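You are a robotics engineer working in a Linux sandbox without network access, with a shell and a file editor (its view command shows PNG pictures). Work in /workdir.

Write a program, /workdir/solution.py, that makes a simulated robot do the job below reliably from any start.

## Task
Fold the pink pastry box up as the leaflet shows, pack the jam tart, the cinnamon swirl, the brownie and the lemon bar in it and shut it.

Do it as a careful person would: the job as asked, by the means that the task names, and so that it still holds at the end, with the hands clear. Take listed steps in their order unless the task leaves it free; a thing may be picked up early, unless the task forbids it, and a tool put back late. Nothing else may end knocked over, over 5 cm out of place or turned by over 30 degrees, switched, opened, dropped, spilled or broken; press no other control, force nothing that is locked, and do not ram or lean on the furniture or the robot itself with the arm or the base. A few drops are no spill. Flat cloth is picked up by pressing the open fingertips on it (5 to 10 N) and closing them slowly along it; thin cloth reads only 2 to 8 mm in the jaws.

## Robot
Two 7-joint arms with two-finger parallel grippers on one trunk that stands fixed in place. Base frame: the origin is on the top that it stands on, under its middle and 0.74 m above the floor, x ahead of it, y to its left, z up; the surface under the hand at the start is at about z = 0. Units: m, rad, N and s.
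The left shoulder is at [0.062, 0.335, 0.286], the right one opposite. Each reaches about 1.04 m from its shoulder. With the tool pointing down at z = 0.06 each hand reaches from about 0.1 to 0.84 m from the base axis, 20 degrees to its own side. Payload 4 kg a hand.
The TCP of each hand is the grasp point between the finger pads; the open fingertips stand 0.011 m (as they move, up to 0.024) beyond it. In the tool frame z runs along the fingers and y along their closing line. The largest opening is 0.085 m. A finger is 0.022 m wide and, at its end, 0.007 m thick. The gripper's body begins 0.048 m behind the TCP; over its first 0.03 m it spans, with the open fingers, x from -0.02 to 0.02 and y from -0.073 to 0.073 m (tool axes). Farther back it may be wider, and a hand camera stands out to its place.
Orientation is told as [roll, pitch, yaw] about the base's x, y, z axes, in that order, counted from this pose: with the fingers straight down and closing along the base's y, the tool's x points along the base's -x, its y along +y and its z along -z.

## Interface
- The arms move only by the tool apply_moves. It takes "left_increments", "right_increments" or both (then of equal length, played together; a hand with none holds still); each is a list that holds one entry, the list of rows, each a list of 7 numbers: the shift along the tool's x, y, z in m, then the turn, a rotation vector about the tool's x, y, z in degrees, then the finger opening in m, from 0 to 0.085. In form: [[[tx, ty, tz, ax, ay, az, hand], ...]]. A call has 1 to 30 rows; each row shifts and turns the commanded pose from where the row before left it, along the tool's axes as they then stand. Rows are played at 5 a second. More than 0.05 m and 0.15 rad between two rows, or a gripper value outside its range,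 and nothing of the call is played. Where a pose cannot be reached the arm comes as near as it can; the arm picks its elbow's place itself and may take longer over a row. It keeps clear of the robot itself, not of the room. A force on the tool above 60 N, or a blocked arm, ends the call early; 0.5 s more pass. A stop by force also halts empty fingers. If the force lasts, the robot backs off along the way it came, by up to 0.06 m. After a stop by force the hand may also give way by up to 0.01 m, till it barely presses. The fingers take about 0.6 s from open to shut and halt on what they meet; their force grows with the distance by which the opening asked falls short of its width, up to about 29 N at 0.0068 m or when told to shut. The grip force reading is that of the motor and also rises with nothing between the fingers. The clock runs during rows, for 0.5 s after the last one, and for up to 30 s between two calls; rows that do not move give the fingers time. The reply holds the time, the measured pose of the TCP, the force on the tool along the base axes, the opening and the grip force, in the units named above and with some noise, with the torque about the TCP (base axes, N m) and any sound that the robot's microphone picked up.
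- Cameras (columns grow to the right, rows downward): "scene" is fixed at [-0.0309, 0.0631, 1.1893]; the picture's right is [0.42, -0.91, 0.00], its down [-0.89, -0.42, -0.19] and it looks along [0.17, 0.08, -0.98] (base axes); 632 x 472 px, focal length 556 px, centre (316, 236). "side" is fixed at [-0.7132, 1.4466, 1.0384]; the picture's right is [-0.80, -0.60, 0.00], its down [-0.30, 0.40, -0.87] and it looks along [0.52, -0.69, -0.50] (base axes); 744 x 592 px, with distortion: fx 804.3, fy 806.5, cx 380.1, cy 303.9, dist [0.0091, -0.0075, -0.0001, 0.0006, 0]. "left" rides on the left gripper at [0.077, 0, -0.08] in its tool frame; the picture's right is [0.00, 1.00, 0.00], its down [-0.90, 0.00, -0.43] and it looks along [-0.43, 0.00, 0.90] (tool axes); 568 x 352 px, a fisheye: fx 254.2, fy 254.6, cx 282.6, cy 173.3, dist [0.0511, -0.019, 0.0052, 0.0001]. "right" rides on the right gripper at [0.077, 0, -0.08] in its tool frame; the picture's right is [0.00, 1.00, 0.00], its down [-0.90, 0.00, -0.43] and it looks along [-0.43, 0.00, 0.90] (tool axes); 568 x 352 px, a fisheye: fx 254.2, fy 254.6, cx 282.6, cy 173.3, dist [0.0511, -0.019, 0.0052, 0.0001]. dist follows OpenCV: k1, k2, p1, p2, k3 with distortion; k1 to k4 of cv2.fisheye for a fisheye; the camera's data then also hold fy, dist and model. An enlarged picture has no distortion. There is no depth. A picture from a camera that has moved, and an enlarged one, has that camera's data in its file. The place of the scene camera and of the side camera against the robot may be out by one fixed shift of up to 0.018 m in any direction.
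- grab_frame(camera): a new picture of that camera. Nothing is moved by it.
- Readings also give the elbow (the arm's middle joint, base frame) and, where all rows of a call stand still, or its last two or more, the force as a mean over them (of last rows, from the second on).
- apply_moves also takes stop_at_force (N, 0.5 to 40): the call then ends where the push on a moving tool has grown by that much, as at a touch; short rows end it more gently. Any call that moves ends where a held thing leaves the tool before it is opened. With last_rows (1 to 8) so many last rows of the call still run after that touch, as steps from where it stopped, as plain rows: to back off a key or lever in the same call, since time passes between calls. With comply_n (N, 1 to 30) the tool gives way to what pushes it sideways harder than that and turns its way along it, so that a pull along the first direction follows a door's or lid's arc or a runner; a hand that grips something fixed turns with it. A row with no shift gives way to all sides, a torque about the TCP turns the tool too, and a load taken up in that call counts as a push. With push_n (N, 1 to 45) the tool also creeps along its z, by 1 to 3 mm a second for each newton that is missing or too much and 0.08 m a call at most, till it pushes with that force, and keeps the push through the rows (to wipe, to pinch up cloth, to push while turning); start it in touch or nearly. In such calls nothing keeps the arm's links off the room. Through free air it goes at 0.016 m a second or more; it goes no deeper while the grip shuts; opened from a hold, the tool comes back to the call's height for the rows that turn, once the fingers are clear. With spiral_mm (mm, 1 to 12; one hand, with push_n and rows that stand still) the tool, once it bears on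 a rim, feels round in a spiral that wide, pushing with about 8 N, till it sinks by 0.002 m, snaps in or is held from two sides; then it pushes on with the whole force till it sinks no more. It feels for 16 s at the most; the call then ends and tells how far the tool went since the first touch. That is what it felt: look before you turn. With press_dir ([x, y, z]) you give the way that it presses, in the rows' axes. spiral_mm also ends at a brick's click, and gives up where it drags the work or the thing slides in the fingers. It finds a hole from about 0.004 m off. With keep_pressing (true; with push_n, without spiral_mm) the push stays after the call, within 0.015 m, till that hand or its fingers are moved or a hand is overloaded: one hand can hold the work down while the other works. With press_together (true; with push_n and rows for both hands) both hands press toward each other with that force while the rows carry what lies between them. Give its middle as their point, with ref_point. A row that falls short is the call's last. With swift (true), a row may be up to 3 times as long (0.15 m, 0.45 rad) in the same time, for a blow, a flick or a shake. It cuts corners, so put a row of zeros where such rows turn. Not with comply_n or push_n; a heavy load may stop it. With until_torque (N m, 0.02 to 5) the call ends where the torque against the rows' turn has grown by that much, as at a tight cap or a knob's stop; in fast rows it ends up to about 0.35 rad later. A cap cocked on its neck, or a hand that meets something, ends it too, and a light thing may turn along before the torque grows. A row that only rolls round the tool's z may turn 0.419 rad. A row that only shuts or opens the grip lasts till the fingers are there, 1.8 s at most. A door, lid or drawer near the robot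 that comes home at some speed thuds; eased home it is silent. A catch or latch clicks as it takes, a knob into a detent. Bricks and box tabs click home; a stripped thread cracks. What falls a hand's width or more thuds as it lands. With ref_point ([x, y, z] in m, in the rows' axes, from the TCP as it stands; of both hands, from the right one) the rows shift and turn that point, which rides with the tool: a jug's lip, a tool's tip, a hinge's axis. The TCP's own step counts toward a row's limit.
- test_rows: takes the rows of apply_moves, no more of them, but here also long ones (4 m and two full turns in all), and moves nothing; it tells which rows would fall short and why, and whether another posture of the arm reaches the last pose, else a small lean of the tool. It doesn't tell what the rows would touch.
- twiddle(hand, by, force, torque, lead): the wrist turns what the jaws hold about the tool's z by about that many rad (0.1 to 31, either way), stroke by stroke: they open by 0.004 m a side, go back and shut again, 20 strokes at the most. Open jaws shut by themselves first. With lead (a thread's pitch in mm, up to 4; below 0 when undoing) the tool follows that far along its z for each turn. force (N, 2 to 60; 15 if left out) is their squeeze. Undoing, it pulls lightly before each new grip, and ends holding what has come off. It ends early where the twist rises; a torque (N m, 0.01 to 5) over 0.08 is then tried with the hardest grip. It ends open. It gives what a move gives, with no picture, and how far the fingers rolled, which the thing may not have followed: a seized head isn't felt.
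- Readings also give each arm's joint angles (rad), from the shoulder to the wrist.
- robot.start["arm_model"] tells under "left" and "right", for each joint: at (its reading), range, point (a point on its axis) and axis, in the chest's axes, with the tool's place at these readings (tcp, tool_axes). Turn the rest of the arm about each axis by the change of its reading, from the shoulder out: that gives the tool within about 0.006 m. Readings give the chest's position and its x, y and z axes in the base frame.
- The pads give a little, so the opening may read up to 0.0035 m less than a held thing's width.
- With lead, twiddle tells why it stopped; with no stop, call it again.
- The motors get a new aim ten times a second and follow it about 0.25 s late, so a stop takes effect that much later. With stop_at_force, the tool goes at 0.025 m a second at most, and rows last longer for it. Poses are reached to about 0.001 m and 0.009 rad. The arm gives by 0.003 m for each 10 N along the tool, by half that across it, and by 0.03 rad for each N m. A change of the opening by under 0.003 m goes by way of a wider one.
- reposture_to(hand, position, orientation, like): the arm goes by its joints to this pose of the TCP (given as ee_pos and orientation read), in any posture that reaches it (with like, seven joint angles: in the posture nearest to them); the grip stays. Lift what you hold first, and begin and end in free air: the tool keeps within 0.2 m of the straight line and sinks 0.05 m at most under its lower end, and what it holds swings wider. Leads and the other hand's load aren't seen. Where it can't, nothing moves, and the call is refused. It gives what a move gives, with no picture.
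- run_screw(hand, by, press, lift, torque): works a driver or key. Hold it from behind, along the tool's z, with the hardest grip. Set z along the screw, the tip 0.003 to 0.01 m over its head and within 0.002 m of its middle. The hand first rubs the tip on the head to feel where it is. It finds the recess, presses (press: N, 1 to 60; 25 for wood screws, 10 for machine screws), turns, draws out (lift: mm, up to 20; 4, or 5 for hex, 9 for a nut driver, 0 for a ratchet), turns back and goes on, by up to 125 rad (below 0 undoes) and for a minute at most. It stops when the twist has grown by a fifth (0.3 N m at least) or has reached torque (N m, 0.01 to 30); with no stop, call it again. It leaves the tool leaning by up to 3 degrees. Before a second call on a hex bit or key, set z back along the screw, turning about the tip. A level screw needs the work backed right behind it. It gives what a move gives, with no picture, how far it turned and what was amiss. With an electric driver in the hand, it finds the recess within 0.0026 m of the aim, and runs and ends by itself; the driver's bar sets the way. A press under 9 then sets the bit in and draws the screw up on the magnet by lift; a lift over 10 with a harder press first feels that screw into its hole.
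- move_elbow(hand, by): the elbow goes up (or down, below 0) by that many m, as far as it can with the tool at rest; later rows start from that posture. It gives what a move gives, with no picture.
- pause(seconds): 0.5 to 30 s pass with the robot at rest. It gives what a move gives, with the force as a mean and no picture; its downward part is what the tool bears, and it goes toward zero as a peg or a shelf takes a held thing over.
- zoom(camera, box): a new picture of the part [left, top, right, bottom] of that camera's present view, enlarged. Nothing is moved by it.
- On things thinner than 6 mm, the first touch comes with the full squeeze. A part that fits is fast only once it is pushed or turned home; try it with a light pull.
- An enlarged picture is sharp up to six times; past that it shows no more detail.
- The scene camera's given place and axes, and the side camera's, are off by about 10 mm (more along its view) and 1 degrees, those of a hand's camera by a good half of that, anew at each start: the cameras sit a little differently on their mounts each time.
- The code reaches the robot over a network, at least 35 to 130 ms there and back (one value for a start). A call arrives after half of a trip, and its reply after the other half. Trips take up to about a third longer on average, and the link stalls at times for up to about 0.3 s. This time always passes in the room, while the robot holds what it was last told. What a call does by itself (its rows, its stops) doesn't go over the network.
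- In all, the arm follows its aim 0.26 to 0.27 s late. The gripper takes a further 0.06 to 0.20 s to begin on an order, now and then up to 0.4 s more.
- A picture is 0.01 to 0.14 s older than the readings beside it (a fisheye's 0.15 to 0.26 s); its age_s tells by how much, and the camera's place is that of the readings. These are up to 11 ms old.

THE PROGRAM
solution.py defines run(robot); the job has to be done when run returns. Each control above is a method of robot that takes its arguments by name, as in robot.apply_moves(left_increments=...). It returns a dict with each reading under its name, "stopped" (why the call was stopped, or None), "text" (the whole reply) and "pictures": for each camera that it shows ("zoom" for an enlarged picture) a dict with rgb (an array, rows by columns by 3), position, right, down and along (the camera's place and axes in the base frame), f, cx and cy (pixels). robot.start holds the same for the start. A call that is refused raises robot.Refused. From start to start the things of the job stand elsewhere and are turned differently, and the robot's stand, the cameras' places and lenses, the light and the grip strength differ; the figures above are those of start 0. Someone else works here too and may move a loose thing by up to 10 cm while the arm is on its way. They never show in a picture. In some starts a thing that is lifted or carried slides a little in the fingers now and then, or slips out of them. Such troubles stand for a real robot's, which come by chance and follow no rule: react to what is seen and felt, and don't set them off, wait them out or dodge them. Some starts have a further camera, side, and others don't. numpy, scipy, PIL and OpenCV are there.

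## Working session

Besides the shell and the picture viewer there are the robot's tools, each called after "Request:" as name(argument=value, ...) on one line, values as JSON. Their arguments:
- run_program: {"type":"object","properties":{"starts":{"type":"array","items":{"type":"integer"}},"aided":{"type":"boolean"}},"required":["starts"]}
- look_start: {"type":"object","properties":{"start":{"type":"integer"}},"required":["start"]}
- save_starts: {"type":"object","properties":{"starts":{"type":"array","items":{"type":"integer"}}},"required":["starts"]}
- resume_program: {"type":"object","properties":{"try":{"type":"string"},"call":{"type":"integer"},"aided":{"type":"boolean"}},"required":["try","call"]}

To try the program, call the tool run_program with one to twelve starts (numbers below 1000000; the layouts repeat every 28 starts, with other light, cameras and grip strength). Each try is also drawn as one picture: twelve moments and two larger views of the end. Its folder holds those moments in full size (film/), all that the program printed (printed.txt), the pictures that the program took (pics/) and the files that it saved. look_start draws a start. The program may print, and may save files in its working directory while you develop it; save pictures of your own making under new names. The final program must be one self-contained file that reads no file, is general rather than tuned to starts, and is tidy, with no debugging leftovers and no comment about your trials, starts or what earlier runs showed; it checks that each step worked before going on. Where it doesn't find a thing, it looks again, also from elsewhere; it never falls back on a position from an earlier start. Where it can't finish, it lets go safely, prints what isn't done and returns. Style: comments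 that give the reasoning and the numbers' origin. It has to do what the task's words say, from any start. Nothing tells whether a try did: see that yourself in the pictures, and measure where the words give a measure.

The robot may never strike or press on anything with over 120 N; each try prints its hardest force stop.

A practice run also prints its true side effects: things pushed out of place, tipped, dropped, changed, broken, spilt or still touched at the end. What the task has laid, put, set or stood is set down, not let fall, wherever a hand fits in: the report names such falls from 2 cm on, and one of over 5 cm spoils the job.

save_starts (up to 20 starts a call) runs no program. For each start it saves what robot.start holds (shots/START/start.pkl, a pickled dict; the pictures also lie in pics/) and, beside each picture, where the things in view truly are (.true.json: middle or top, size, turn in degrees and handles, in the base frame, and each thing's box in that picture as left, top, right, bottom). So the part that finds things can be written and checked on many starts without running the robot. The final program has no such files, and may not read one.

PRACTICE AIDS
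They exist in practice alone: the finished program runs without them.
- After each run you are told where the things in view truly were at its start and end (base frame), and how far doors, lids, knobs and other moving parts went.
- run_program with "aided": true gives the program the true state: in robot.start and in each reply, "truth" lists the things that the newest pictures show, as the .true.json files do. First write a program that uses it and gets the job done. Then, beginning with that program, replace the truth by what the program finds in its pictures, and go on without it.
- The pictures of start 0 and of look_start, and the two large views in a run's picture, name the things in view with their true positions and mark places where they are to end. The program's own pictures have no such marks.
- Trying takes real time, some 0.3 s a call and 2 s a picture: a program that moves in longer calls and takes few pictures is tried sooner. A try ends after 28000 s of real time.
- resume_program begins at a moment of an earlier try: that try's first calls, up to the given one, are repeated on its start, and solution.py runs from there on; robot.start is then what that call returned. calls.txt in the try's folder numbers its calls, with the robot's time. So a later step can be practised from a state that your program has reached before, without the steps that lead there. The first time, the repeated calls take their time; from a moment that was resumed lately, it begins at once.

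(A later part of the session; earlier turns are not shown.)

```bash
cd /workdir; cat src/c_room.py src/d_arm.py
```

```text
# ---------------------------------------------------------------------------- the room

SLATE = rectangle(170, 190)
SLATE_TOP = 8.0
PASTRY_HEIGHT = 18.0
SHOULDERS = {"left": np.array([62.0, 335, 286]), "right": np.array([62.0, -335, 286])}


class Room:
    """Whatever stands on or by the table: for each kind, its height and a map of the distance
    to its footprint. A place counts as taken until a picture has shown bare table there."""

    GRID = Map((-300, -1000), (900, 1000), 5)
    CLUTTER_HEIGHT = 270   # the leaflet's stand is the tallest loose thing
    ROBOT = ("mast", "mast foot", "arm feet")   # flat card slides under these

    def __init__(self):
        xy = self.GRID.xy
        feet = np.min([length(xy - shoulder[:2]) for shoulder in SHOULDERS.values()], 0)
        self.obstacles = {
            "mast": (length(xy) - 25, np.inf),
            "mast foot": (length(xy - [10, 0]) - 60, 90),
            "arm feet": (feet - 55, 300),
            "clutter": (np.full(xy.shape[:2], -50.0), self.CLUTTER_HEIGHT),
        }
        self.slate, self.easel = None, np.zeros(xy.shape[:2])

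    def learn(self, views, card):
        """Map the table from survey pictures; card lists the outlines of the blank's panels."""
        grid = self.GRID
        spots = [grid.spots(view, 0) for view in views]
        bare = np.max([ndimage.uniform_filter(v.sample(v.wood, s), 3) for v, s in zip(views, spots)], 0) > 0.6
        grey = np.max([v.sample(v.slate, s) for v, s in zip(views, spots)], 0) * ~bare
        blank = ndimage.binary_dilation(grid.drawn(card), iterations=2)
        parts = ndimage.label(ndimage.binary_opening(bare, iterations=2) | blank)[0]
        free = parts == np.bincount(parts[blank]).argmax()
        corners = cv2.boxPoints(cv2.minAreaRect(grid.xy[free].astype(np.float32)))
        grey *= grid.drawn([corners])   # the floor is grey too
        bands = [((grey - (bare | blank)) / 2, -np.inf, 0), (free, 0, 25)]
        slate, (within, around) = grid.match([SLATE], np.arange(0, 180, 3), bands)
        if within < 0.1 or around < 0.5:
            raise Trouble("the slate is not in sight")
        self.move_slate(slate)
        free |= self.obstacles["slate"][0] < 20
        # The table stands against a wall, which is taken to rise from its far edge.
        a, b = sorted(corners[np.argsort(corners[:, 0])[2:]], key=lambda corner: corner[1])
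        self.obstacles["wall"] = ((grid.xy - a) @ heading(bearing(b - a) + 90), np.inf)
        # A panel's width of card may overhang the near edge.
        self.obstacles["near edge"] = (grid.xy[..., 0] - np.sort(corners[:, 0])[1] + WALL, CARD)
        # The robot hides the strip that it stands on, and has entries of its own.
        free |= (grid.xy[..., 0] < 90) | (self.obstacles["arm feet"][0] < 50)
        self.set_clutter(ndimage.binary_opening(~free, iterations=2))

    def set_clutter(self, taken):
        """The leaflet's easel faces the robot and leans back by 33 degrees, so in front of it the
        gap grows with the height. Two thirds of that are counted on."""
        distances = self.GRID.distances(taken)
        facing = -ndimage.gaussian_filter(distances, 1.5, order=(1, 0)) / self.GRID.cell
        self.obstacles["clutter"], self.easel = (distances, self.CLUTTER_HEIGHT), 0.43 * ramp(facing, 0.3, 1)

    def move_slate(self, place, strays=()):
        """Pastries that have strayed onto the table count with it, with room for fingers round them."""
        self.slate = place
        taken = self.GRID.drawn([placed(SLATE, place)]) > 0
        for stray in strays:
            taken |= length(self.GRID.xy - stray[:2]) < 50
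        self.obstacles["slate"] = (self.GRID.distances(taken), SLATE_TOP + PASTRY_HEIGHT)

    def gaps(self, points):
        """For each kind of obstacle, how far the points are from it; below 0 inside."""
        cells = np.round((points[..., :2] - self.GRID.low) / self.GRID.cell).astype(int)
        cells = np.ravel_multi_index(np.moveaxis(cells, -1, 0), self.GRID.xy.shape[:2], mode="clip")
        for kind, (distances, height) in self.obstacles.items():
            aside, above = distances.ravel()[cells], np.maximum(points[..., 2] - height, 0)
            if kind == "clutter":
                aside = aside + self.easel.ravel()[cells] * np.minimum(points[..., 2], height)
            yield kind, np.where(above > 0, np.hypot(np.maximum(aside, 0), above), aside)


class Pastry:
    """A pastry's shape and looks, and its slot in the box.

    The outline's x is the way that the hand faces, so the jaws close across its width. The
    four slots were laid out to leave the most room between pastries, walls and opening
    fingers when they are filled in order, and to keep clear of the flap that tucks in at the
    front. Each slot faces so that a hand that leans back leans away from the walls.
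    """

    def __init__(self, name, size, core, rim, slot):
        self.name, self.size, self.core, self.rim, self.slot = name, size, core, rim, np.array(slot, float)
        self.round = len(size) == 1
        self.outline = size[0] / 2 * heading(np.arange(0, 360, 15)) if self.round else rectangle(*size)
        self.place, self.foot, self.seen = None, SLATE_TOP, False
        self.taken = None   # the hand's pose in which it was last picked up

    def slot_in(self, box):
        return placed(self.slot, box.place) + box.place * UP

    def misfit(self, box):
        """About how far its corners are from where they belong; a degree moves them by half a mm."""
        off = self.place - self.slot_in(box)
        return length(off[:2]) + (0 if self.round else abs(wrap(2 * off[2])) / 4)

    def locate(self, views, centre, radius, foot, cell=1.0):
        """Seek it within radius of centre, standing at the height foot. Its colours are mostly
        those of its top, but its near side shows too, so it is taken to lie a little lower."""
        grid = Map(centre[:2] - radius - 45, centre[:2] + radius + 45, cell)
        sums, seen = 0, 0
        for view in views:
            spots = grid.spots(view, foot + 0.7 * PASTRY_HEIGHT)
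            # Only steep rays count, and not the rows from 200 on, where the dark fingers are.
            eye, colours = view.pose()[0], view.pastry_colours()
            weight = view.sample(view.coloured, spots) * (length(grid.xy - eye[:2]) < eye[2]) * (spots[..., 1] < 200)
            sums = sums + weight * [view.sample(colours[key], spots) for key in (self.core, self.rim, "cake")]
            seen = seen + weight
        core, rim, cake = sums / (seen + 0.05)
        yaws = [0] if self.round else np.arange(0, 180, 3 * cell)
        place, scores = grid.match([self.outline], yaws, [(core, -np.inf, -10), (rim, -6, 0), (-cake, 0, 8)])
        found = scores[0] > 0.55 and scores[1] + scores[2] > 0.17
        if found:
            self.place, self.foot, self.seen = place, foot, True
        return found


def order_of_packing():
    return [Pastry("brownie", (50, 40), "chocolate", "cake", (-43, -12, -15)),
            Pastry("lemon bar", (54, 34), "lemon", "cake", (15, -15, -15)),
            Pastry("cinnamon swirl", (50,), "crust", "cake", (-25, 34, 100)),
            Pastry("jam tart", (51,), "filling", "crust", (34, 29, 43))]


# ---------------------------------------------------------------------------- the arms

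# A hand's pose is six numbers: the TCP; the way it faces, which is away from its camera; how
# far it leans back, toward the camera; and the opening of its fingers.
X, Y, Z, YAW, LEAN, GRIP = range(6)
FINGER_HALF_WIDTH = 11.0
UPPER_ARM, FOREARM, WRIST_TO_TCP = 421.0, 314.0, 310.0   # from the robot's arm model

# The hand as balls, from its outline in pictures: x, y and z in the tool frame, the radius, and
# how far y grows with the opening.
HAND_BALLS = np.array(
    [(0, side * y, z, radius, side * share) for side in (1, -1) for y, z, radius, share in
     ((2, 11, 13, 0.5), (16, -21, 16, 0.35), (30, -41, 18, 0.3), (44, -63, 19, 0.14), (26, -85, 22, 0))]
    + [(x, y, z, radius, 0) for x, y, z, radius in
       ((-32, 0, -102, 25), (77, 0, -99, 24), (50, 22, -151, 31), (50, -22, -151, 31), (0, 0, -130, 41),
        (0, 0, -170, 41), (0, 0, -210, 42), (0, 0, -250, 46), (0, 0, -WRIST_TO_TCP, 58))])
HAND = slice(0, len(HAND_BALLS))
LINKS = slice(len(HAND_BALLS), None)
ELBOW = len(HAND_BALLS) + 2
RADII = np.concatenate([HAND_BALLS[:, 3], [52, 52, 62, 58, 58, 58]])


def overhang(grip):
    """How far the fingertips stand beyond the TCP: they swing on an arc, from 24 shut to 11."""
    return 24 - 53 * (1 - np.sqrt(1 - (np.maximum(grip / 2 - 5, 0) / 57) ** 2))


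def tool_axes(poses):
    """The tool's x, y and z as the columns of a matrix."""
    (c, s), (upright, tilt) = (np.moveaxis(heading(poses[..., k]), -1, 0) for k in (YAW, LEAN))
    rows = [(-c * upright, -s, c * tilt), (-s * upright, c, s * tilt), (-tilt, 0 * c, -upright)]
    return np.stack([np.stack(row, -1) for row in rows], -2)


def fingertip(point, face, lean=0, grip=0, ahead=0):
    """The pose that has the fingers' end at point, or a spot so far ahead of its middle."""
    pose = np.array([*point, face, lean, grip], float)
    pose[:3] -= tool_axes(pose) @ (-ahead, 0, overhang(grip))
    return pose


def front_edge(point, face, lean=0):
    return fingertip(point, face, lean, ahead=FINGER_HALF_WIDTH)


def changed(poses, index, value):
    poses = np.array(poses, float)
    poses[..., index] = value
    return poses


def in_base(poses, place):
    """Poses told in the box frame, for a box that stands at place."""
    out = placed(poses, place)
    out[..., YAW] += np.asarray(place)[..., 2]
    return out


def flipped(poses):
    """The same fingers in the same place, with the camera on their other side."""
    return np.asarray(poses) * [1, 1, 1, 1, -1, 1] + [0, 0, 0, 180, 0, 0]


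def hand_balls(poses):
    centres = HAND_BALLS[:, :3] + (poses[..., GRIP, None] * HAND_BALLS[:, 4])[..., None] * [0, 1, 0]
    return poses[..., None, :3] + centres @ np.swapaxes(tool_axes(poses), -1, -2)


def gap_between(balls, others, part=slice(None)):
    """The least gap between a part of one arm and the other; the links may be left out of both."""
    radii = RADII[:balls.shape[-2]]
    apart = length(balls[..., part, None, :] - others[..., None, :, :])
    return (apart - radii[part, None] - radii).min((-2, -1))


class Link:
    """The robot, with its latest readings and a count of the clicks that it has heard."""

    def __init__(self, robot):
        self.robot, self.readings, self.clicks = robot, robot.start, 0

    def call(self, control, **arguments):
        try:
            reply = getattr(self.robot, control)(**arguments)
        except self.robot.Refused as refusal:
            raise Trouble(f"{control} was refused: {refusal}") from refusal
        if "left_ee_pos" in reply:
            self.readings = reply
        self.clicks += str(reply.get("heard", "")).count("click")
        return reply

    def wait(self, seconds):
        self.call("pause", seconds=seconds)


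class Arm:
    """One arm. Its yaw is kept unwrapped, because the last joint cannot go all the way round."""

    def __init__(self, link, side):
        self.link, self.side, self.shoulder = link, side, SHOULDERS[side]
        self.pose = np.append(1000 * self.read("ee_pos"), [0, 0, min(85, 1000 * self.read("gripper_width"))])
        roll = np.degrees(self.read("joint angles")[6]) * (1 if side == "right" else -1)
        self.pose[YAW] = bearing(self.pose[:3] - self.shoulder) + 180 + roll
        self.load = None   # the pastry that it holds
        # A camera whose picture is mostly pure white or black is of no use.
        grey = np.asarray(link.readings["pictures"][side]["rgb"]).mean(-1)
        self.sighted = ((grey > 20) & (grey < 245)).mean() > 0.4
        self.sync()

    def read(self, key):
        return np.array(self.link.readings[f"{self.side}_{key}"], float)

    def sync(self):
        """Take the measured pose for the commanded one. Rows are relative, so the two drift
        apart through stops and pushes; in free air and at rest this makes rows exact again."""
        angles = self.read("orientation")
        self.axes = Rotation.from_euler("xyz", angles).as_matrix() * [-1, 1, -1]
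        yaw = self.pose[YAW] + wrap(np.degrees(angles[2]) - self.pose[YAW])
        self.pose = np.array([*1000 * self.read("ee_pos"), yaw, -np.degrees(angles[1]), self.pose[GRIP]])

    def tip(self, ahead=0):
        """Where the fingers' end is, as measured."""
        return 1000 * self.read("ee_pos") + self.axes @ (-ahead, 0, overhang(self.pose[GRIP]))

    def jaws(self):
        return 1000 * float(self.read("gripper_width"))

    # -- the arm's shape and limits

    def to_wrist(self, poses):
        return poses[..., :3] - WRIST_TO_TCP * tool_axes(poses)[..., 2] - self.shoulder

    def roll(self, poses):
        """The yaw counted from the arm's own direction; the last joint spans 5 to 355 of it."""
        return poses[..., YAW] - bearing(self.to_wrist(poses))

    def wound(self, poses):
        """A run of poses, turned by as many full turns as bring its first into the joint's range."""
        poses = np.array(poses, float)
        poses[..., YAW] -= 360 * np.floor(self.roll(poses[..., :1, :]) / 360)
        return poses

    def balls(self, poses, elbow=None):
        """Centres of the balls that cover hand and arm; the elbow as high as it goes, if not given."""
        hand = hand_balls(poses)
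        wrist = hand[..., -1, :]
        if elbow is None:
            span = length(wrist - self.shoulder)[..., None]
            way = (wrist - self.shoulder) / span
            along = np.minimum((span ** 2 + UPPER_ARM ** 2 - FOREARM ** 2) / (2 * span), UPPER_ARM)
            upward = UP - way * way[..., 2:]
            upward /= length(upward)[..., None]
            elbow = self.shoulder + along * way + np.sqrt(UPPER_ARM ** 2 - along ** 2) * upward
        links = [wrist + t * (elbow - wrist) for t in (0.35, 0.67, 1)]
        links += [elbow + t * (self.shoulder - elbow) for t in (0.22, 0.44, 0.66)]
        return np.concatenate([hand, np.stack(links, -2)], -2)

    def present_balls(self):
        return self.balls(self.pose, 1000 * self.read("elbow"))

    def slack(self, poses, room, over_slate=False):
        """What is left, in mm or degrees, of reach, of roll and of the gap to the room. The
        elbow's stops keep the wrist 245 to 735 from the shoulder. The robot steers its links
        round its own body, so for that only the hand is tested."""
        span, roll, balls = length(self.to_wrist(poses)), self.roll(poses), self.balls(poses)
        gaps = [(gap - RADII)[..., slice(None) if kind in ("wall", "clutter") else HAND].min(-1)
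                for kind, gap in room.gaps(balls) if not (over_slate and kind == "slate")]
        return np.stack([np.minimum(span - 252, 722 - span), np.minimum(roll - 15, 345 - roll),
                         np.min(gaps, 0) - 5], -1)

    # -- moving

    def rows(self, poses):
        rows, place, axes = [], self.pose[:3], self.axes
        for pose, after in zip(poses, tool_axes(np.array(poses))):
            turn = np.degrees(Rotation.from_matrix(axes.T @ after).as_rotvec())
            rows.append([*((pose[:3] - place) @ axes / 1000).tolist(), *turn.tolist(), float(pose[GRIP]) / 1000])
            place, axes = pose[:3], after
        return {f"{self.side}_increments": [rows]}

    def rehearse(self, poses):
        """Ask the robot, which knows its joints and its body better than the balls here do."""
        if "every row is in reach" not in self.link.call("test_rows", **self.rows(poses))["text"]:
            raise OutOfReach(f"the {self.side} arm would fall short")

    def line(self, poses, step):
        """Rows' worth of poses along straight lines through poses, each turned the short way."""
        path = [self.pose]
        for pose in poses:
            start, move = path[-1], pose - path[-1]
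            move[YAW] = wrap(move[YAW])
            count = int(np.ceil(max(length(move[:3]) / step, length(move[3:5]) / 7.5, 1e-6)))
            path += [start + move * k / count for k in range(1, count + 1)]
        return path[1:]

    def play(self, path, push=None, **options):
        """Play one pose a row, pushing with the force vector push. False if a force stopped it."""
        while path:
            part, path = path[:30], path[30:]
            if push is not None:
                options.update(push_n=float(length(push)), press_dir=(push @ self.axes / length(push)).tolist())
            reply = self.link.call("apply_moves", **self.rows(part), **options)
            self.pose, self.axes = np.array(part[-1]), tool_axes(part[-1])
            short, stop = "out of reach" in reply["text"], reply["stopped"]
            if short or stop or push is not None:
                self.pose[YAW] = part[len(part) // 2][YAW]
                self.sync()
            if short:
                raise OutOfReach(f"the {self.side} arm fell short")
            emptied = re.search(r"row (\d+).*left the tool", stop or "")
            if self.load and (emptied or self.jaws() < self.pose[GRIP] + 1):
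                self.unload()
                raise Trouble(f"the pastry has slipped out of the {self.side} hand")
            if emptied:
                # The robot also says so when both fingertips come off card that they only touched.
                path = self.line([part[max(int(emptied[1]), 1) - 1]], 48) + part[int(emptied[1]):] + path
            elif stop:
                return False
        return True

    def go(self, *poses, step=48, guard=None, settle=False):
        """Move through poses. With guard, a push of so many newtons is taken for a mishap."""
        path = self.line(poses, step)
        path += path[-1:] * (2 if settle else 0)
        if not self.play(path, **({"stop_at_force": guard} if guard else {})):
            raise Trouble(f"the {self.side} hand met something")
        if settle:
            self.sync()

    def feel(self, shift, force):
        """Creep along shift, at 10 mm a second; True if the hand was stopped by force."""
        return not self.play(self.line([self.pose + np.append(shift, [0, 0, 0])], 2), stop_at_force=force)

    def touch_down(self, height):
        """Land the fingertip on a surface at about that height. So light a threshold is now and
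        then tripped by noise; a real obstacle trips it again in the same place."""
        for _ in range(5):
            self.feel(UP * (height - 4 - self.tip()[2]), 3)
            lowest = min(self.tip(side * FINGER_HALF_WIDTH)[2] for side in (-1, 1))
            if lowest < height + 1:
                return
        if lowest > height + 3:
            raise Trouble(f"the {self.side} hand landed on something")

    def press(self, force, keep=False):
        if not self.play([self.pose] * 6, push=-force * UP, **({"keep_pressing": True} if keep else {})):
            raise Trouble(f"the {self.side} hand was overloaded")

    def set_jaws(self, grip):
        self.play([changed(self.pose, GRIP, grip)])

    def unload(self):
        """The pastry leaves the hand, and will be found about here."""
        self.load.place[:2], self.load = self.pose[:2], None

    def straighten(self, roomy):
        """The plans count on a high elbow, but the robot lets it drift sideways until a joint meets
        its end. With the upper arm upright, the first and third joints also get wound against each
        other. Only a move by the joints undoes that, and it needs room, as it may swing the hand."""
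        if self.balls(self.pose)[ELBOW, Z] - 1000 * self.read("elbow")[Z] > 12:
            self.link.call("move_elbow", hand=self.side, by=0.4)
        if roomy and abs(np.degrees(self.read("joint angles")[2])) > 20:
            sense = 1 if self.side == "right" else -1
            like = [sense * bearing(self.to_wrist(self.pose)), 10, 0, 100, 0, 70, sense * (self.roll(self.pose) - 180)]
            with contextlib.suppress(Trouble):
                self.link.call("reposture_to", hand=self.side, position=self.read("ee_pos").tolist(),
                               orientation=self.read("orientation").tolist(), like=np.radians(like).tolist())
        self.sync()

    def rise(self, height):
        """Go straight up."""
        self.go(changed(self.pose, Z, max(height, self.pose[Z])), settle=True)

    def sink(self, pose):
        """Come down on a pose, feeling the way from where the box's walls end."""
        self.go(changed(pose, Z, max(pose[Z] + 15, 95)), settle=True)
        self.go(pose, step=5, guard=10)
```

```bash
cd /workdir; cat src/e_plan.py
```

```text
# ---------------------------------------------------------------------------- planning

HOVER = 150.0   # TCP height from which a hand clears the box's walls and its camera sees the box
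HIGH = 380.0    # TCP height from which a hand clears the leaflet
CAMERA_SETBACK = 77.0

# An option is one way to do something, in the box frame: an arm and its poses; the runs of poses,
# each with a cost, that the other arm may keep step with; the fold angles that the card passes through;
# a cost of its own; and whatever its maker needs to recognise it.
Option = collections.namedtuple("Option", "arm poses holds angles cost tag")


def strain(slack, comfort):
    """A cost that is 0 with comfort to spare, grows as the slack is used up, then is infinite."""
    cost = np.where(slack < 0, np.inf, 200 * np.maximum(0, 1 - slack / comfort) ** 2)
    return cost.sum(-1)


def cheapest_ways(free, weight, steps, start, ring=False):
    """Dijkstra's search over the free cells of a grid, which are numbered in their order. steps
    has the cost of a step along each axis; with ring, the last axis joins up. Returns each
    cell's cost from start, and its predecessor."""
    number = np.where(free, free.cumsum().reshape(free.shape) - 1, -1)
    number = np.pad(number, [(0, 1)] * (free.ndim - 1) + [(0, 0 if ring else 1)], constant_values=-1)
    edges = []
    for move in itertools.product((-1, 0, 1), repeat=free.ndim):
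        beside = np.roll(number, move, range(free.ndim))
        pairs = (number >= 0) & (beside >= 0) & (0 < np.count_nonzero(move) <= 2)
        edges.append((number[pairs], beside[pairs], weight[beside[pairs]] * length(np.multiply(move, steps))))
    sources, targets, costs = (np.concatenate(column) for column in zip(*edges))
    graph = coo_matrix((costs, (sources, targets)), (len(weight),) * 2).tocsr()
    return dijkstra(graph, indices=start, return_predecessors=True)


def way_to(cell, before):
    way = [cell]
    while before[way[0]] >= 0:
        way.insert(0, before[way[0]])
    return way


def wall_grip(u, v, face):
    # At this height the pads hold the wall's upper 30 mm, and the tips stay above the pastries.
    return np.array([u, v, 47, face, 0, 30.0])


class Planner:
    """Finds routes for the hands, and places and routes for the box."""

    COMFORT = np.array([70, 35, 35])   # of reach, roll and gap, as in Arm.slack
    STEPS = np.array([20, 20, 10])     # of the grid of box places
    TRIP = 100                         # the cost of moving the box at all

    def __init__(self, room, box, arms):
        self.room, self.box, self.arms = room, box, arms
        self.failed = []

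    def other(self, arm):
        return self.arms[1 - self.arms.index(arm)]

    def hand_route(self, arm, goal):
        """Poses that lead to goal clear of the room and the other arm, or None. The way is sought
        on a grid of place, height and roll, never lower than its ends, and then pulled straight.
        Near its ends it may be as tight as they are."""
        start, goal, still = arm.pose, arm.wound([goal])[0], self.other(arm).present_balls()

        def slack(poses):
            apart = gap_between(arm.balls(poses), still) - 25
            return np.concatenate([arm.slack(poses, self.room) - [10, 0, 10], apart[..., None]], -1)

        tight = np.minimum(slack(np.array([start, goal])) - 4, 0)

        def clear(a, b):
            poses = np.linspace(a, b, 3 + int(length((b - a)[:4]) / 15))
            near = ramp(length(poses[:, None, :4] - [start[:4], goal[:4]]), 200, 60)
            return (slack(poses) >= (near[..., None] * tight).min(1)).all()

        route = [start, goal]
        if not clear(start, goal):
            low = min(start[Z], goal[Z], HIGH)
            axes = (np.arange(120, 541, 35), np.arange(-680, 681, 40), (low, (low + HIGH) / 2, HIGH),
                    np.arange(30, 331, 25), [0], [goal[GRIP]])
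            nodes = np.stack(np.meshgrid(*axes, indexing="ij"), -1)[..., 0, 0, :].astype(float)
            nodes[..., YAW] += bearing(nodes[..., :3] - arm.shoulder)
            free = np.array([(slack(part) > 8).all(-1) for part in nodes])
            nodes = nodes[free]
            ends = [next((i for i in length(nodes[:, :4] - end[:4]).argsort()[:60] if clear(end, nodes[i])), None)
                    for end in (start, goal)]
            if None in ends:
                return None
            cost, before = cheapest_ways(free, np.ones(len(nodes)), (1, 1, 2, 1), ends[0])
            if np.isinf(cost[ends[1]]):
                return None
            rest, route = [*nodes[way_to(ends[1], before)], goal], [start]
            while rest:
                skip = next((k for k in range(len(rest) - 1, 0, -1) if clear(route[-1], rest[k])), 0)
                route.append(rest[skip])
                rest = rest[skip + 1:]
        # No stretch may turn by half a turn, or the hand would take it the other way.
        return np.vstack([np.linspace(a, b, 2 + int(abs(b - a)[YAW] / 150))[1:] for a, b in zip(route, route[1:])])

    def viewpoint(self, spot, target, height, used):
        """An arm and a pose that bring a camera above spot, with target in the picture. The
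        camera sees little of what lies behind it. It is placed and turned unlike the poses in used."""
        offsets = np.arange(-150, 151, 30)
        x, y, yaw = (axis.ravel() for axis in np.meshgrid(offsets, offsets, np.arange(0, 360, 20)))
        camera = spot[:2] + np.c_[x, y]
        behind = ((camera - target[:2]) * heading(yaw)).sum(1)
        cost = 2 * np.hypot(x, y) + 4 * np.maximum(behind, 0)
        for pose in used:
            cost += 300 * (abs(wrap(yaw - pose[YAW])) < 60)
            cost += 300 * (length(camera - pose[:2] + CAMERA_SETBACK * heading(pose[YAW])) < 55)
        choices = []
        for arm in [arm for arm in self.arms if arm.sighted]:
            poses = np.c_[camera + CAMERA_SETBACK * heading(yaw), 0 * x + height, yaw, 0 * x, 0 * x + arm.pose[GRIP]]
            poses = arm.wound(poses[:, None])[:, 0]
            total = cost + strain(arm.slack(poses, self.room), self.COMFORT) + length((poses - arm.pose)[:, :4]) / 4
            total += 60 * (gap_between(arm.balls(poses), self.other(arm).present_balls()) < 25)
            choices.append((total.min(), arm, poses[total.argmin()]))
        cost, arm, pose = min(choices, key=lambda choice: choice[0], default=(np.inf, None, None))
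        if np.isinf(cost):
            raise Trouble("no camera can be brought there")
        return arm, pose

    def grips(self):
        """The ways to take hold of the box by a wall that stands."""
        walls = [(sign * 81.5, 0, 90) for sign, name in ((1, "right side"), (-1, "left side"))
                 if self.box.angle(name) > 60]
        if self.box.angle("inner wall") > 80:
            walls.append((0, -64.5, 0))
        return [(arm, wall_grip(u, v, face + turn)) for arm in self.arms for u, v, face in walls for turn in (0, 180)]

    def hover_height(self):
        return max(HOVER, border_points(self.box.place, self.box.angles)[:, 2].max() + 60)

    def from_above(self, pose):
        return np.array([pose, changed(pose, Z, self.hover_height())])

    def slack(self, arm, poses, places):
        """An arm's least slack over a run of poses of the box frame, for each place of the box."""
        return arm.slack(arm.wound(in_base(poses, places[:, None])), self.room).min(1)

    def intrusion(self, places, margin, angles, under_robot=True):
        """For each place and each kind of obstacle, how much of the card comes within margin."""
        outline = border_points((0, 0, 0), angles)[CUT | (OWNER == INDEX["base"])][::3]
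        counts = outline[:, 2] > (4 if under_robot else -np.inf)
        parts = [[(np.maximum(margin - gap, 0) * (counts if kind in Room.ROBOT else 1)).sum(-1)
                  for kind, gap in self.room.gaps(placed(outline, part[:, None]))]
                 for part in np.array_split(places, len(places) // 3000 + 1)]
        return np.hstack(parts).T

    def box_routes(self):
        """The places that the box can be slid to, the cost of getting there, and each one's
        predecessor. A flat blank cannot be gripped, and so not turned. A box that starts on or
        under something may move, but only so that it is never deeper in."""
        here, angles, grips = self.box.place, self.box.angles, self.grips()
        axes = [np.arange(np.ceil((low - at) / step), (high - at) / step)
                for low, high, at, step in zip((60, -520), (540, 520), here, self.STEPS)]
        axes = [np.union1d(axis, [0]) for axis in axes] + [np.arange(36 if grips else 1)]
        cells = np.stack(np.meshgrid(*axes, indexing="ij"), -1)
        places, start = here + cells * self.STEPS, (cells == 0).all(-1)
        depth = self.intrusion(places.reshape(-1, 3), 10, angles)
        free = (depth <= 1.1 * depth[start.ravel()]).all(1).reshape(start.shape)
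        if grips:
            free[free] = np.any([(self.slack(arm, self.from_above(grip), places[free]) > 10).all(-1) for arm, grip in grips], 0)
        free |= start
        weight = 1 + self.intrusion(places[free], 20, angles, under_robot=False).sum(1) ** 0.5 / 8
        cost, before = cheapest_ways(free, weight, (2, 2, 2.5), start[free].argmax(), ring=bool(grips))
        return places[free], np.where(cost > 0, cost + self.TRIP, np.inf), before

    def best_at(self, options, places, trip, spare):
        """The cheapest way, among options and places: cost, option, run of holds, place's number."""
        for place in self.failed:
            trip = trip + 300 * ((length((places - place)[:, :2]) < 50) & (abs(wrap(places[:, 2] - place[2])) < 25))
        best = (np.inf,)
        for option in options:
            cost, other = trip + option.cost, self.other(option.arm)
            live = np.flatnonzero(cost < best[0])
            # The places are tried in batches, cheapest first, as long as one may still win.
            for batch in np.array_split(live[cost[live].argsort()], len(live) // 400 + 1):
                batch = batch[cost[batch] < best[0]]
                cost[batch] += strain(self.slack(option.arm, option.poses, places[batch]) - spare, self.COMFORT)
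                cost[batch] += np.where(self.intrusion(places[batch], 4 + spare, option.angles).any(1), np.inf, 0)
                for extra, hold in option.holds:
                    batch = batch[cost[batch] < best[0]]
                    total = cost[batch] + extra
                    if hold is not None:
                        total += strain(self.slack(other, np.unique(hold, axis=0), places[batch]) - spare, self.COMFORT)
                        # The fold has seen to the gap between the hands; here the links count.
                        live = total < best[0]
                        a, b = (arm.balls(in_base(poses, places[batch[live], None]))
                                for arm, poses in ((option.arm, option.poses), (other, hold)))
                        apart = np.minimum(gap_between(a, b, LINKS), gap_between(b, a, LINKS)).min(1, keepdims=True)
                        total[live] += strain(apart - spare, 45)
                    if total.min(initial=np.inf) < best[0]:
                        best = (total.min(), option, hold, batch[total.argmin()])
        return best

    def choose(self, options):
        """The best option, its run of holds, and the box's route: one place if it can stay."""
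        here = self.box.place[None]
        stay = self.best_at(options, here, np.zeros(1), 0)
        if stay[0] < self.TRIP:
            return *stay[1:3], here
        places, trip, before = self.box_routes()
        trip += 3 * self.intrusion(places, 25, self.box.angles, under_robot=False).sum(1) ** 0.5
        # A new place must be roomier than the present one need be, for the box never lands just so.
        move = self.best_at(options, places, np.where(trip < stay[0], trip, np.inf), 6)
        if np.isinf(min(stay[0], move[0])):
            raise Trouble("there is no place on the table where the arms can do it")
        if stay[0] <= move[0]:
            return *stay[1:3], here
        route = places[way_to(move[3], before)]
        route[:, 2] = route[0, 2] + np.append(0, np.cumsum(wrap(np.diff(route[:, 2]))))
        return *move[1:3], route

    def leg(self, route):
        """The grip that takes the box farthest along a route: arm, poses of the hand, places."""
        def reach(grip):
            arm, pose = grip
            runs = arm.wound(in_base(self.from_above(pose)[:, None], route))
            slack = arm.slack(runs, self.room).min(0)
            count = np.append((slack > 0).all(-1), False).argmin()
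            return count, -strain(slack[:count], self.COMFORT).max(initial=0)

        arm, pose = max(self.grips(), key=reach)
        count = reach((arm, pose))[0]
        if count < 2:
            raise Trouble("no hand can take the box along its route")
        return arm, pose, route[:count]

    def stroke(self, route):
        """How to drag the flat blank along the start of a route: arm, two poses, and whether the
        slate lies on the card. The finger pulls in line with what resists, so as not to turn it."""
        here = route[0]
        card = border_points(here, self.box.angles)
        under = dict(self.room.gaps(card))["slate"] < 5
        shift = (route[min(len(route) - 1, 2 if under.any() else 6)] - here)[:2]
        across = heading(bearing(shift) + 90)
        resisting = card[under if under.any() else CUT, :2].mean(0)
        options = []
        for arm, u, v, face in itertools.product(self.arms, (-50, 0, 50), range(-40, 221, 20), range(0, 360, 60)):
            pose = in_base(fingertip((u, v, CARD), face), here)
            # The finger slips on the card for about a fifth of its way.
            poses = arm.wound([pose, pose + np.append(1.2 * shift, np.zeros(4))])
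            offline = abs((pose[:2] - resisting) @ across) * (4 if under.any() else 1)
            options.append((strain(arm.slack(poses, self.room).min(0), self.COMFORT) + offline + abs(u) / 5, arm, poses))
        cost, arm, poses = min(options, key=lambda option: option[0])
        if np.isinf(cost):
            raise Trouble("no hand reaches the blank")
        return arm, poses, under.any()


class Surroundings:
    """The heights of everything round a pastry, which tell how it lies and how to take it."""

    SPARE = 16   # the fingers come down this much wider than the pastry, which is seen to 3 mm

    def __init__(self, pastry, others, planner):
        self.pastry, self.planner = pastry, planner
        grid, box = Map(pastry.place[:2] - 100, pastry.place[:2] + 100, 2.5), planner.box
        card = 0
        for piece, spin, shift in zip(PIECES, *panel_frames(box.place, box.angles)):
            corners, normal = piece.corners @ spin.T + shift, spin[:, 2]
            top = corners[:, 2].max()
            if abs(normal[2]) > 0.7:
                top = corners[0, 2] - (grid.xy - corners[0, :2]) @ normal[:2] / normal[2]
            card = np.maximum(card, (top + CARD / 2) * grid.drawn([corners]))
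        heights = np.maximum(card, SLATE_TOP * grid.drawn([placed(SLATE, planner.room.slate)]))
        for other in others:
            heights = np.maximum(heights, (other.foot + PASTRY_HEIGHT) * grid.drawn([placed(other.outline, other.place)]))
        depth = grid.distances(grid.drawn([placed(pastry.outline, pastry.place)]) > 0)
        # It lies flat if its middle is borne and nothing under it is higher, give or take the
        # 8 mm to which the slate's place is known.
        middle = heights[depth < -10].min()
        self.flat = heights[depth < 8].max() < middle + 1 and not card[depth < 0].any()
        self.foot = middle if self.flat else heights[depth < 0].mean()
        self.posts = np.dstack([grid.xy, heights])[heights > self.foot + 9]

    def crowding(self, takes):
        """A cost for coming close to something, as the hand stands open round the pastry."""
        balls = hand_balls(takes + np.eye(6)[GRIP] * self.SPARE)[:, :, None]
        above = np.maximum(balls[..., 2] - self.posts[:, 2], 0)
        gaps = np.hypot(length(balls[..., :2] - self.posts[:, :2]), above) - RADII[HAND, None]
        return 30 * np.maximum(4 - gaps.min((1, 2), initial=np.inf), 0)

    def grasps(self, any_way=False):
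        """The best grasp for each arm and lean: cost, arm and pose. A hand must lean to reach what
        lies close to its shoulder. The jaws close across the pastry's width, or else any way."""
        pastry = self.pastry
        turns = np.arange(0, 360, 20 if pastry.round else 90 if any_way else 180)
        # The fingers' ends stop at half the pastry's height, and in any case above the slate's.
        spot = (*pastry.place[:2], max(self.foot + PASTRY_HEIGHT / 2, SLATE_TOP + 3))
        for lean in (0, 7, -7, 14, -14):
            takes = np.array([fingertip(spot, pastry.place[2] + turn, lean, pastry.size[0 if turn % 180 else -1])
                              for turn in turns])
            crowding = self.crowding(takes)
            for arm in self.planner.arms:
                slack = arm.slack(arm.wound(takes[:, None]), self.planner.room, over_slate=True)[:, 0]
                costs = strain(slack, Planner.COMFORT) + crowding + 3 * abs(lean) + 150 * (not arm.sighted)
                if np.isfinite(costs.min()):
                    yield costs.min(), arm, takes[costs.argmin()]

    def into_slot(self):
        """The options for packing the pastry. The hand keeps its lean throughout."""
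        slot = self.pastry.slot
        for cost, arm, take in self.grasps():
            for turn in ((0, 180) if take[LEAN] == 0 else (0,) if take[LEAN] > 0 else (180,)):
                put = fingertip((*slot[:2], CARD + PASTRY_HEIGHT / 2), slot[2] + turn, *take[LEAN:])
                yield Option(arm, self.planner.from_above(put), [(0, None)], self.planner.box.angles, cost, take)

    def into_the_open(self):
        """An arm and two poses that take the pastry to the nearest stretch of bare table."""
        room, box = self.planner.room, self.planner.box
        cost, arm, take = min(self.grasps(any_way=True), key=lambda grasp: grasp[0], default=(np.inf, None, None))
        if np.isinf(cost):
            raise Trouble(f"no hand can get at the {self.pastry.name}")
        spots = Room.GRID.xy[::4, ::4].reshape(-1, 2)
        puts = fingertip((0, 0, PASTRY_HEIGHT / 2), *take[YAW:]) + np.c_[spots, np.zeros((len(spots), 4))]
        # No point inside the box or its lid is more than 67 mm from their borders.
        gaps = [gap for _, gap in room.gaps(np.c_[spots, np.zeros(len(spots))])]
        gaps = np.min(gaps + [length(spots[:, None] - border_points(box.place, box.angles)[::3, :2]).min(1) - 15], 0)
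        costs = strain(arm.slack(arm.wound(puts[:, None])[:, 0], room), Planner.COMFORT) + length(spots - take[:2])
        costs += strain(gaps[:, None] - 55, 45)
        if np.isinf(costs.min()):
            raise Trouble("there is no room on the table")
        return arm, take, puts[costs.argmin()]
```

```bash
cd /workdir; cat src/f_folds.py
```

```text
# ---------------------------------------------------------------------------- the folds

def peak_for(rest):
    """Card springs back: bent to an angle for some seconds, it rests at 0.65 of it less 8.5."""
    return (rest + 8.5) / 0.65


def holds_at(*spots):
    """Ways to stand a fingertip on one of the spots of the card."""
    return [fingertip((*spot, CARD + FINGER_HALF_WIDTH * abs(heading(lean)[1])), face, lean)[None]
            for spot in spots for lean in (0, 12, -12, 22, -22) for face in range(0, 360, 45)]


class Fold:
    """A job for two hands, told in the box frame. The holder's fingertip pins the box as one of
    holds has it, in line with the worker's push, or the blank would spin. Each of paths is one
    way for the worker. result has the angles to expect; the first is checked against least,
    by a camera above the spot vantage, from where the panel stands out against the table."""

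    HOLD_FORCE = 15   # with friction of 0.4 to 0.5 on both faces, this bears the worker's 5 N twice over
    REHEARSED = 30    # so many poses of the path are tested beforehand, with the holder in place

    def __init__(self, holds, paths, result, least, vantage):
        self.holds, self.paths, self.result, self.least, self.vantage = holds, paths, result, least, vantage
        self.panel = next(iter(result))
        # Pressing the lid to the table rears the tray up, by the back wall's angle.
        self.pins_lid = holds[0][0, Y] > PANELS["lid"][1][0][1]

    def options(self, job):
        """Both hands hover, the holder sinks, the worker sinks, works and rises, the holder rises.
        Holds are left out in which the hand would touch the worker or a wall that stands."""
        angles, height = job.box.angles, job.hover_height()
        walls = border_points((0, 0, 0), changed(angles, [INDEX["back wall"], INDEX["lid"]], 0))
        walls = walls[walls[:, 2] > 20]
        angles[INDEX[self.panel]] = max(angles[INDEX[self.panel]], 25)
        angles[INDEX["base"]] = self.pins_lid * angles[INDEX["back wall"]]
        for path in self.paths:
            first, last = changed(path[[0, -1]], Z, height)
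            work, holds = np.array([first, first, *path, last, last]), []
            few = np.r_[0, 1, np.linspace(2, len(path) + 1, 7).round().astype(int), -2, -1]
            for hold in self.holds:
                run = hold[np.minimum(np.arange(-2, len(work) - 2).clip(0), len(hold) - 1)]
                run[[0, -1], Z] = height
                balls = hand_balls(run)
                to_walls = (length(balls[1, :, None] - walls) - RADII[HAND, None]).min(initial=np.inf)
                gap = min(gap_between(balls, hand_balls(work)).min(), to_walls if len(hold) == 1 else np.inf)
                if gap > 0:
                    holds.append((5 * max(0, 10 - gap) + 8 * max(0, abs(hold[0, LEAN]) - 12), run[few]))
            for arm in job.arms:
                yield Option(arm, work[few], holds, angles, 0, (self, path))

    def outcomes(self, box):
        """What may come of a try, in steps from the result back to how the box is now."""
        return [{name: angle + share * (box.angle(name) - angle) for name, angle in self.result.items()}
                for share in np.linspace(0, 1, 6)]

    def done(self, job):
        return job.box.angle(self.panel) >= self.least

    def try_harder(self, box):
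        """Called when the fold has fallen short of least."""


class PushUp(Fold):
    """Lift a flat panel's edge by friction, then push the panel up and over with the shut fingers."""

    GUARD = 14   # a crease takes 5 N at the most

    def __init__(self, holds, hinge, out, radius, result, least, dwell=8):
        self.hinge, self.out, self.radius, self.dwell = np.array(hinge, float), out, radius, dwell
        # From within, a panel that is half up has the outline of a flat one; so that is seen from without.
        half_up = len(result) == 1 and max(result.values()) < 55
        super().__init__(holds, [], result, least, self.hinge + (30 if half_up else -70) * heading(out))
        self.plan(peak_for(result[self.panel]))

    def at(self, away, height):
        return front_edge((*(self.hinge + away * heading(self.out)), height), self.out + 180)

    def plan(self, peak):
        self.peak, r = min(peak, 165), self.radius
        arc = [self.at(*(0.74 * r * heading(a) + (0, CARD / 2) + CARD / 2 * heading(a - 90)))
               for a in np.linspace(50, self.peak, 9)]
        # A level push would jam on an edge that is lifted so little, so the finger rises with it.
        ramp_up = [self.at(a * r, b * r) for a, b in ((0.97, 0.06), (0.83, 0.28), (0.66, 0.45))]
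        self.set_strokes([self.at(r + 7, 3), *ramp_up, *arc], [*arc[-2:2:-1], self.at(r + 7, 0.7 * r)])

    def set_strokes(self, *strokes):
        """The worker's path, in runs of poses; it dwells between them, for the crease to set."""
        path = np.vstack(strokes)
        self.paths, self.dwells = [path, flipped(path)], np.cumsum([len(stroke) for stroke in strokes[:-1]])

    def try_harder(self, box):
        if box.angle(self.panel) > 0.7 * self.least:
            self.plan(self.peak + (self.result[self.panel] - box.angle(self.panel)) / 0.65)

    def lying(self, box):
        # From 20 degrees on, the finger's path meets the edge well above the finger's end.
        return box.angle(self.panel) < 20

    def lift_edge(self, job, worker, start):
        """Stand beside the edge, press on it with 5 N and take it along an arc to 55 degrees,
        from where it springs back to about 25."""
        out = np.append(heading(self.out + job.box.place[2]), 0)
        worker.touch_down(0)
        edge = job.in_base(self.at(self.radius, 0))
        for _ in range(3):
            beyond = (worker.pose - edge)[:3] @ out
            if not worker.feel(-out * (beyond + 9), 5):
                raise Trouble(f"the edge of the {self.panel} is not where it was seen")
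            if (worker.pose - edge)[:3] @ out < 3:
                break
        worker.play([worker.pose] * 3, push=-5 * out)
        for first, last in ((0, 15), (15, 35), (35, 55)):
            # Rows of 1.6 mm let the push keep up. The first push is level, lest it lift off.
            job.swing(worker, out, self.radius, first, last, -5, 1.6, (first + last) / 2 if first else 0)
        job.move(worker, [changed(start, Z, start[Z] + 0.8 * self.radius)], step=15, settle=True)

    def perform(self, job, holder, worker, path):
        job.descend(worker, path[0])
        if self.lying(job.box):
            self.lift_edge(job, worker, path[0])
            job.move(worker, path[:1], step=15)
        *strokes, retreat = np.split(path, self.dwells)
        for stroke in strokes:
            job.move(worker, stroke, step=8, guard=self.GUARD)
            job.link.wait(self.dwell)
        job.move(worker, retreat, step=15)


class RaiseFront(PushUp):
    """The front wall is three panels in a row, which all bend as their far edge is pushed up.
    The two creases of its top are only 5 mm apart, and whichever gives first takes nearly all of
    a fold. That must be the outer one, or the inner wall ends up too high for its slots. So the
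    first stroke ends with the finger's flat end on the wall's top, which bends that crease alone.
    The second stands the wall itself up, so that the inner wall will clear the ears."""

    GUARD = 30

    def __init__(self):
        super().__init__(holds_at((0, 55)), (0, -124), -90, 55,
                         {"front wall": 50, "wall top": 52, "inner wall": 8}, 40)

    def plan(self, peak):
        first = [(-186, 3), (-179, 3), (-172, 13), (-155, 31), (-135, 52), (-110, 66), (-85, 74), (-60, 78),
                 (-45, 74), (-52, 68), (-58, 60), (-58, 53)]
        second = [(-55, 78), (-140, 78), (-140, 22), (-112, 22), (-88, 34), (-67, 38)]
        self.peak = peak
        self.set_strokes(*([front_edge((0, v, z), 90) for v, z in way] for way in (first, second, [(-135, 38)])))

    def lying(self, box):
        return box.angle("front wall") + box.angle("wall top") < 15


class RollFront(Fold):
    """With open fingers, stand the front wall up, take the inner wall over the ears and down, and
    squeeze it home. A hard squeeze would hold its two tabs up by friction; light ones, each with
    a stroke downward, work them into their slots. A push on the wall's top then clicks them in."""

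    # v of the inner and of the outer finger, and the height of their ends. The way in depends on
    # how the front stands: just raised, sprung back from an earlier try, or upright but loose.
    RAISED = [(-135, -195, 65), (-92, -152, 76), (-56, -116, 77), (-42, -108, 68), (-38, -104, 54), (-34, -98, 44)]
    SPRUNG = [(-46, -116, 33), (-26, -94, 42), (-12, -80, 48), (-2, -69, 49), (-34, -69, 47)]
    OVER = [(-34, -70, 44), (-36, -69, 28), (-42, -69, 17)]
    SQUEEZE = [(-48, -68.5, 18), (-64, -68.5, 18), (-64, -68.5, 13), (-48, -68.5, 13)]

    def __init__(self):
        result = {"front wall": 90, "wall top": 88, "inner wall": 91, "right side": 89.5, "left side": 89.5,
                  "right front ear": 90, "left front ear": 90}
        super().__init__(holds_at((0, 55)), [], result, 80, (0, -20))
        self.clicked = False

    @staticmethod
    def straddle(way, face):
        return np.array([fingertip((0, (inner + outer) / 2, z), face, grip=inner - outer) for inner, outer, z in way])

    def options(self, job):
        bent = job.box.angle("wall top") + job.box.angle("inner wall")
        way = (self.RAISED + self.OVER if bent < 80 else self.SPRUNG + self.OVER if bent < 160 else [])
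        self.paths = [self.straddle(way + self.SQUEEZE, face) for face in (0, 180)]
        return super().options(job)

    def perform(self, job, holder, worker, path):
        clicks, face = job.link.clicks, path[0, YAW]
        squeeze, top = self.straddle(self.SQUEEZE, face), fingertip((0, -64.5, WALL + 12), face)
        job.descend(worker, path[0])
        for pose in path[1:-len(squeeze)]:
            job.move(worker, [pose], step=6, guard=25)
        for _ in range(3):
            for pose in [*squeeze] * 3:
                job.move(worker, [pose], step=2, settle=True)
            job.move(worker, [changed(top, GRIP, squeeze[0, GRIP])], settle=True)
            worker.set_jaws(0)
            worker.feel(-14 * UP, 3)
            worker.press(15)
            self.clicked = job.link.clicks > clicks
            if self.clicked:
                return
            if worker.tip()[2] < WALL - 2:
                break
            job.move(worker, [top, changed(top, GRIP, squeeze[0, GRIP])], settle=True)
            job.move(worker, squeeze[:1], step=5, guard=10)
        raise Trouble("the tabs have not clicked")

    def outcomes(self, box):
        sprung = ((89, 75, 105), (44, 30, 5), (48, 42, 28), (45, 52, 48), (50, 52, 65))
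        return [self.result] + [{**dict.fromkeys(self.result, 85), **dict(zip(self.result, a))} for a in sprung]

    def done(self, job):
        if self.clicked:
            job.box.expect_angles(self.result, 0.7)   # locked, all of these are rigid
        return self.clicked


class FoldEar(Fold):
    """Sweep an ear round its upright crease. sign is +1 on the right, end +1 at the back. At the
    front the side is not locked yet and would give way to a high push, so there the hand turns
    with the ear, leans back and touches with its very tip, low down. At the back the fingers
    reach in only so far that their joints pass over the ear, and may face any way."""

    def __init__(self, sign, end):
        self.sign, self.end = sign, end
        name = f"{'right' if sign > 0 else 'left'} {'back' if end > 0 else 'front'} ear"
        spots = [(-45, 50), (-25, 50)] if end < 0 else [(-45, 10), (-45, -12), (-22, -25)]
        super().__init__(holds_at(*np.multiply(spots, (sign, 1))), [], {name: 86}, 74, (35 * sign, 40 * end))
        # The sweep leaves the side leaning out by some 12 degrees, with the ear's tip raised into
        # the inner wall's way. Pushed upright once, it stays within 5 degrees.
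        way = ((100, -95, 15), (108, -62, 30), (108, -45, 36), (81, -45, 36), (100, -45, 36))
        self.nudge = [front_edge((u * sign, v, z), -90 - 90 * sign, 12) for u, v, z in way]
        self.plan(peak_for(86))

    def at(self, angle, face, outside=0):
        sense = self.sign * self.end
        along = 90 * self.end + sense * angle
        push = along + 90 * sense
        spot = (81 * self.sign, 64.5 * self.end) + 38 * heading(along) - (1 + outside) * heading(push)
        if face is None:
            return front_edge((*spot, 12), push, 12)
        girth = abs(heading(push - face)) @ (FINGER_HALF_WIDTH, 13)   # the shut fingers are 22 by 26
        return fingertip((*(spot - girth * heading(push)), 26), face)

    def plan(self, peak):
        self.peak, self.paths = min(peak, 155), []
        for face in [None] if self.end < 0 else range(0, 180, 45):
            sweep = [self.at(angle, face) for angle in np.linspace(0, self.peak, 21)]
            path = np.array([self.at(0, face, 22), *sweep, *sweep[-2:6:-1], *(self.nudge if self.end < 0 else [])])
            self.paths += [path, flipped(path)]

    def try_harder(self, box):
        if box.angle(self.panel) > 0.7 * self.least:
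            self.plan(self.peak + 8)

    def perform(self, job, holder, worker, path):
        job.descend(worker, path[0])
        job.move(worker, path[1:22], step=6, guard=16)
        job.link.wait(8)
        job.move(worker, path[22:], step=12)


class RaiseBack(Fold):
    """Take the raised flap between the fingers and swing lid and back wall up as one, pulling
    3 N outward so that the crease between them stays straight. That crease must stay stiff
    until the end, or the lid folds instead of lifting the wall. The lid is then laid back, for
    its wings are folded lying and the box is packed from above."""

    RADIUS = 181   # from the back crease to the flap's

    def __init__(self):
        arc = [(67, 44) + self.RADIUS * heading(a) for a in (30, 60, 90, 45, 0)]
        way = [(260, 24, 60), (256, 30, 40), (249, 42, 12), (248.5, 44, 0)] + [(v, z, 0) for v, z in arc]
        paths = [np.array([(0, v, z, face, 0, grip) for v, z, grip in way], float) for face in (0, 180)]
        super().__init__(holds_at((0, -30), (-25, -25), (25, -25)), paths,
                         {"back wall": 15, "flap": 38}, 0, (0, 130))
        self.swung = False

    def perform(self, job, holder, worker, path):
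        job.descend(worker, path[0])
        job.move(worker, path[1:4], step=3)
        worker.set_jaws(0)
        if not 0.9 < worker.jaws() < 5:
            raise Trouble("the flap is not between the fingers")
        out = np.append(heading(90 + job.box.place[2]), 0)
        for first in range(0, 90, 15):
            job.swing(worker, out, self.RADIUS, first, first + 15, 3, 8, first + 7.5)
        job.link.wait(3)
        self.swung = worker.jaws() > 0.9
        for first in range(90, 0, -15):
            job.swing(worker, out, self.RADIUS, first, first - 15, 3, 8, first - 7.5)
        worker.set_jaws(40)

    def done(self, job):
        return self.swung


class Shut(Fold):
    """The worker gets behind the lid and swings it up and over, while the holder stands on the
    front wall. The holder then bends the flap in past that wall, and the lid is pressed home.
    The flap, sprung outward, keeps it shut by rubbing on the wall."""

    HOLD_FORCE, REHEARSED = 12, 9
    # Angles of back wall and lid, how far below the lid's end the finger is, and its lean.
    RISE = [(16, 4, 38, 15), (24, 6, 32, 15), (35, 8, 26, 15), (48, 10, 22, 15), (62, 10, 24, 15),
            (76, 10, 30, 15), (88, 10, 37, 14)]

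    def __init__(self):
        rise = [(67, 0) + WALL * heading(wall) + 127 * heading(wall + lid) - below * heading(90 - lean)
                for wall, lid, below, lean in self.RISE]
        self.rise = [front_edge((0, 268, 12), -90, 12), front_edge((0, 244, 12), -90, 15)]
        self.rise += [front_edge((0, *spot), -90, way[3]) for spot, way in zip(rise, self.RISE)]
        path = np.array(self.rise + [self.on_lid(45, 90), self.on_lid(62, 50), self.on_lid(95, 60)])
        hold = np.array([self.at_front(-62, WALL + CARD)] * len(self.rise) + [self.at_front(-105, 66)])
        super().__init__([hold], [path], {"lid": 92, "back wall": 88, "flap": 87}, 85, (0, -40))

    @staticmethod
    def at_front(v, z):
        return front_edge((0, v, z), 90, 12)

    @staticmethod
    def on_lid(angle, radius):
        spot = (67, WALL + 1.5) + radius * heading(90 + angle) + CARD / 2 * heading(angle)
        return front_edge((0, *spot), -90, 14)

    def perform(self, job, holder, worker, path):
        job.descend(worker, path[0])
        job.move(worker, path[1:2], step=5)
        job.move(worker, self.rise[2:], step=8, guard=16)
        job.move(worker, [self.on_lid(a, 90) for a in (15, 30, 38)], step=4, guard=16)
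        job.move(holder, [self.at_front(-64, 62), self.at_front(-105, 66)], settle=True)
        job.move(worker, [self.on_lid(*spot) for spot in ((45, 90), (52, 85), (58, 70), (62, 50))], step=4)
        job.move(holder, [self.at_front(*spot) for spot in ((-85, 66), (-75, 62), (-65, 59), (-57, 58))], step=3)
        job.move(worker, [self.on_lid(a, 50) for a in range(66, 83, 4)], step=2)
        job.move(holder, [self.at_front(-75, 62), self.at_front(-105, 80)])
        job.move(worker, [self.on_lid(86, 60)], step=3)
        worker.play(worker.line([job.in_base(self.on_lid(95, 60))], 2), stop_at_force=8)
        job.link.wait(4)


def leaflet_steps():
    """The leaflet's steps 2 to 8, each a set of folds that may be done in any order."""
    def side(sign, name):
        result = {f"{name} side": 87, f"{name} front ear": -4, f"{name} back ear": -4}
        return PushUp(holds_at((-58 * sign, 0), (-42 * sign, 0)), (81 * sign, 0), 90 - 90 * sign, 54, result, 78)

    def wing(sign, name):
        return PushUp(holds_at((-55 * sign, 190), (-42 * sign, 190)), (77.6 * sign, 200), 90 - 90 * sign, 45.4, {f"{name} wing": 90}, 83)

    hands = ((1, "right"), (-1, "left"))
    # The flap is first bent just enough to serve as a handle. Later it is left short of square,
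    # since its spring is what holds the lid shut.
    handle = PushUp(holds_at((0, 160)), (0, 248), 90, 46, {"flap": 45}, 30, dwell=3)
    flap = PushUp(holds_at((0, 140)), (0, 248), 90, 46, {"flap": 68}, 61)
    return [("put up the sides", [side(*hand) for hand in hands]),
            ("fold in the front ears", [FoldEar(sign, -1) for sign, _ in hands]),
            ("raise the front wall", [RaiseFront()]),
            ("lock the inner wall", [RollFront()]),
            ("fold in the back ears", [FoldEar(sign, 1) for sign, _ in hands]),
            ("get hold of the lid", [handle]),
            ("raise the back wall", [RaiseBack()]),
            ("fold the lid's wings", [wing(*hand) for hand in hands]),
            ("fold the lid's flap", [flap])]
```

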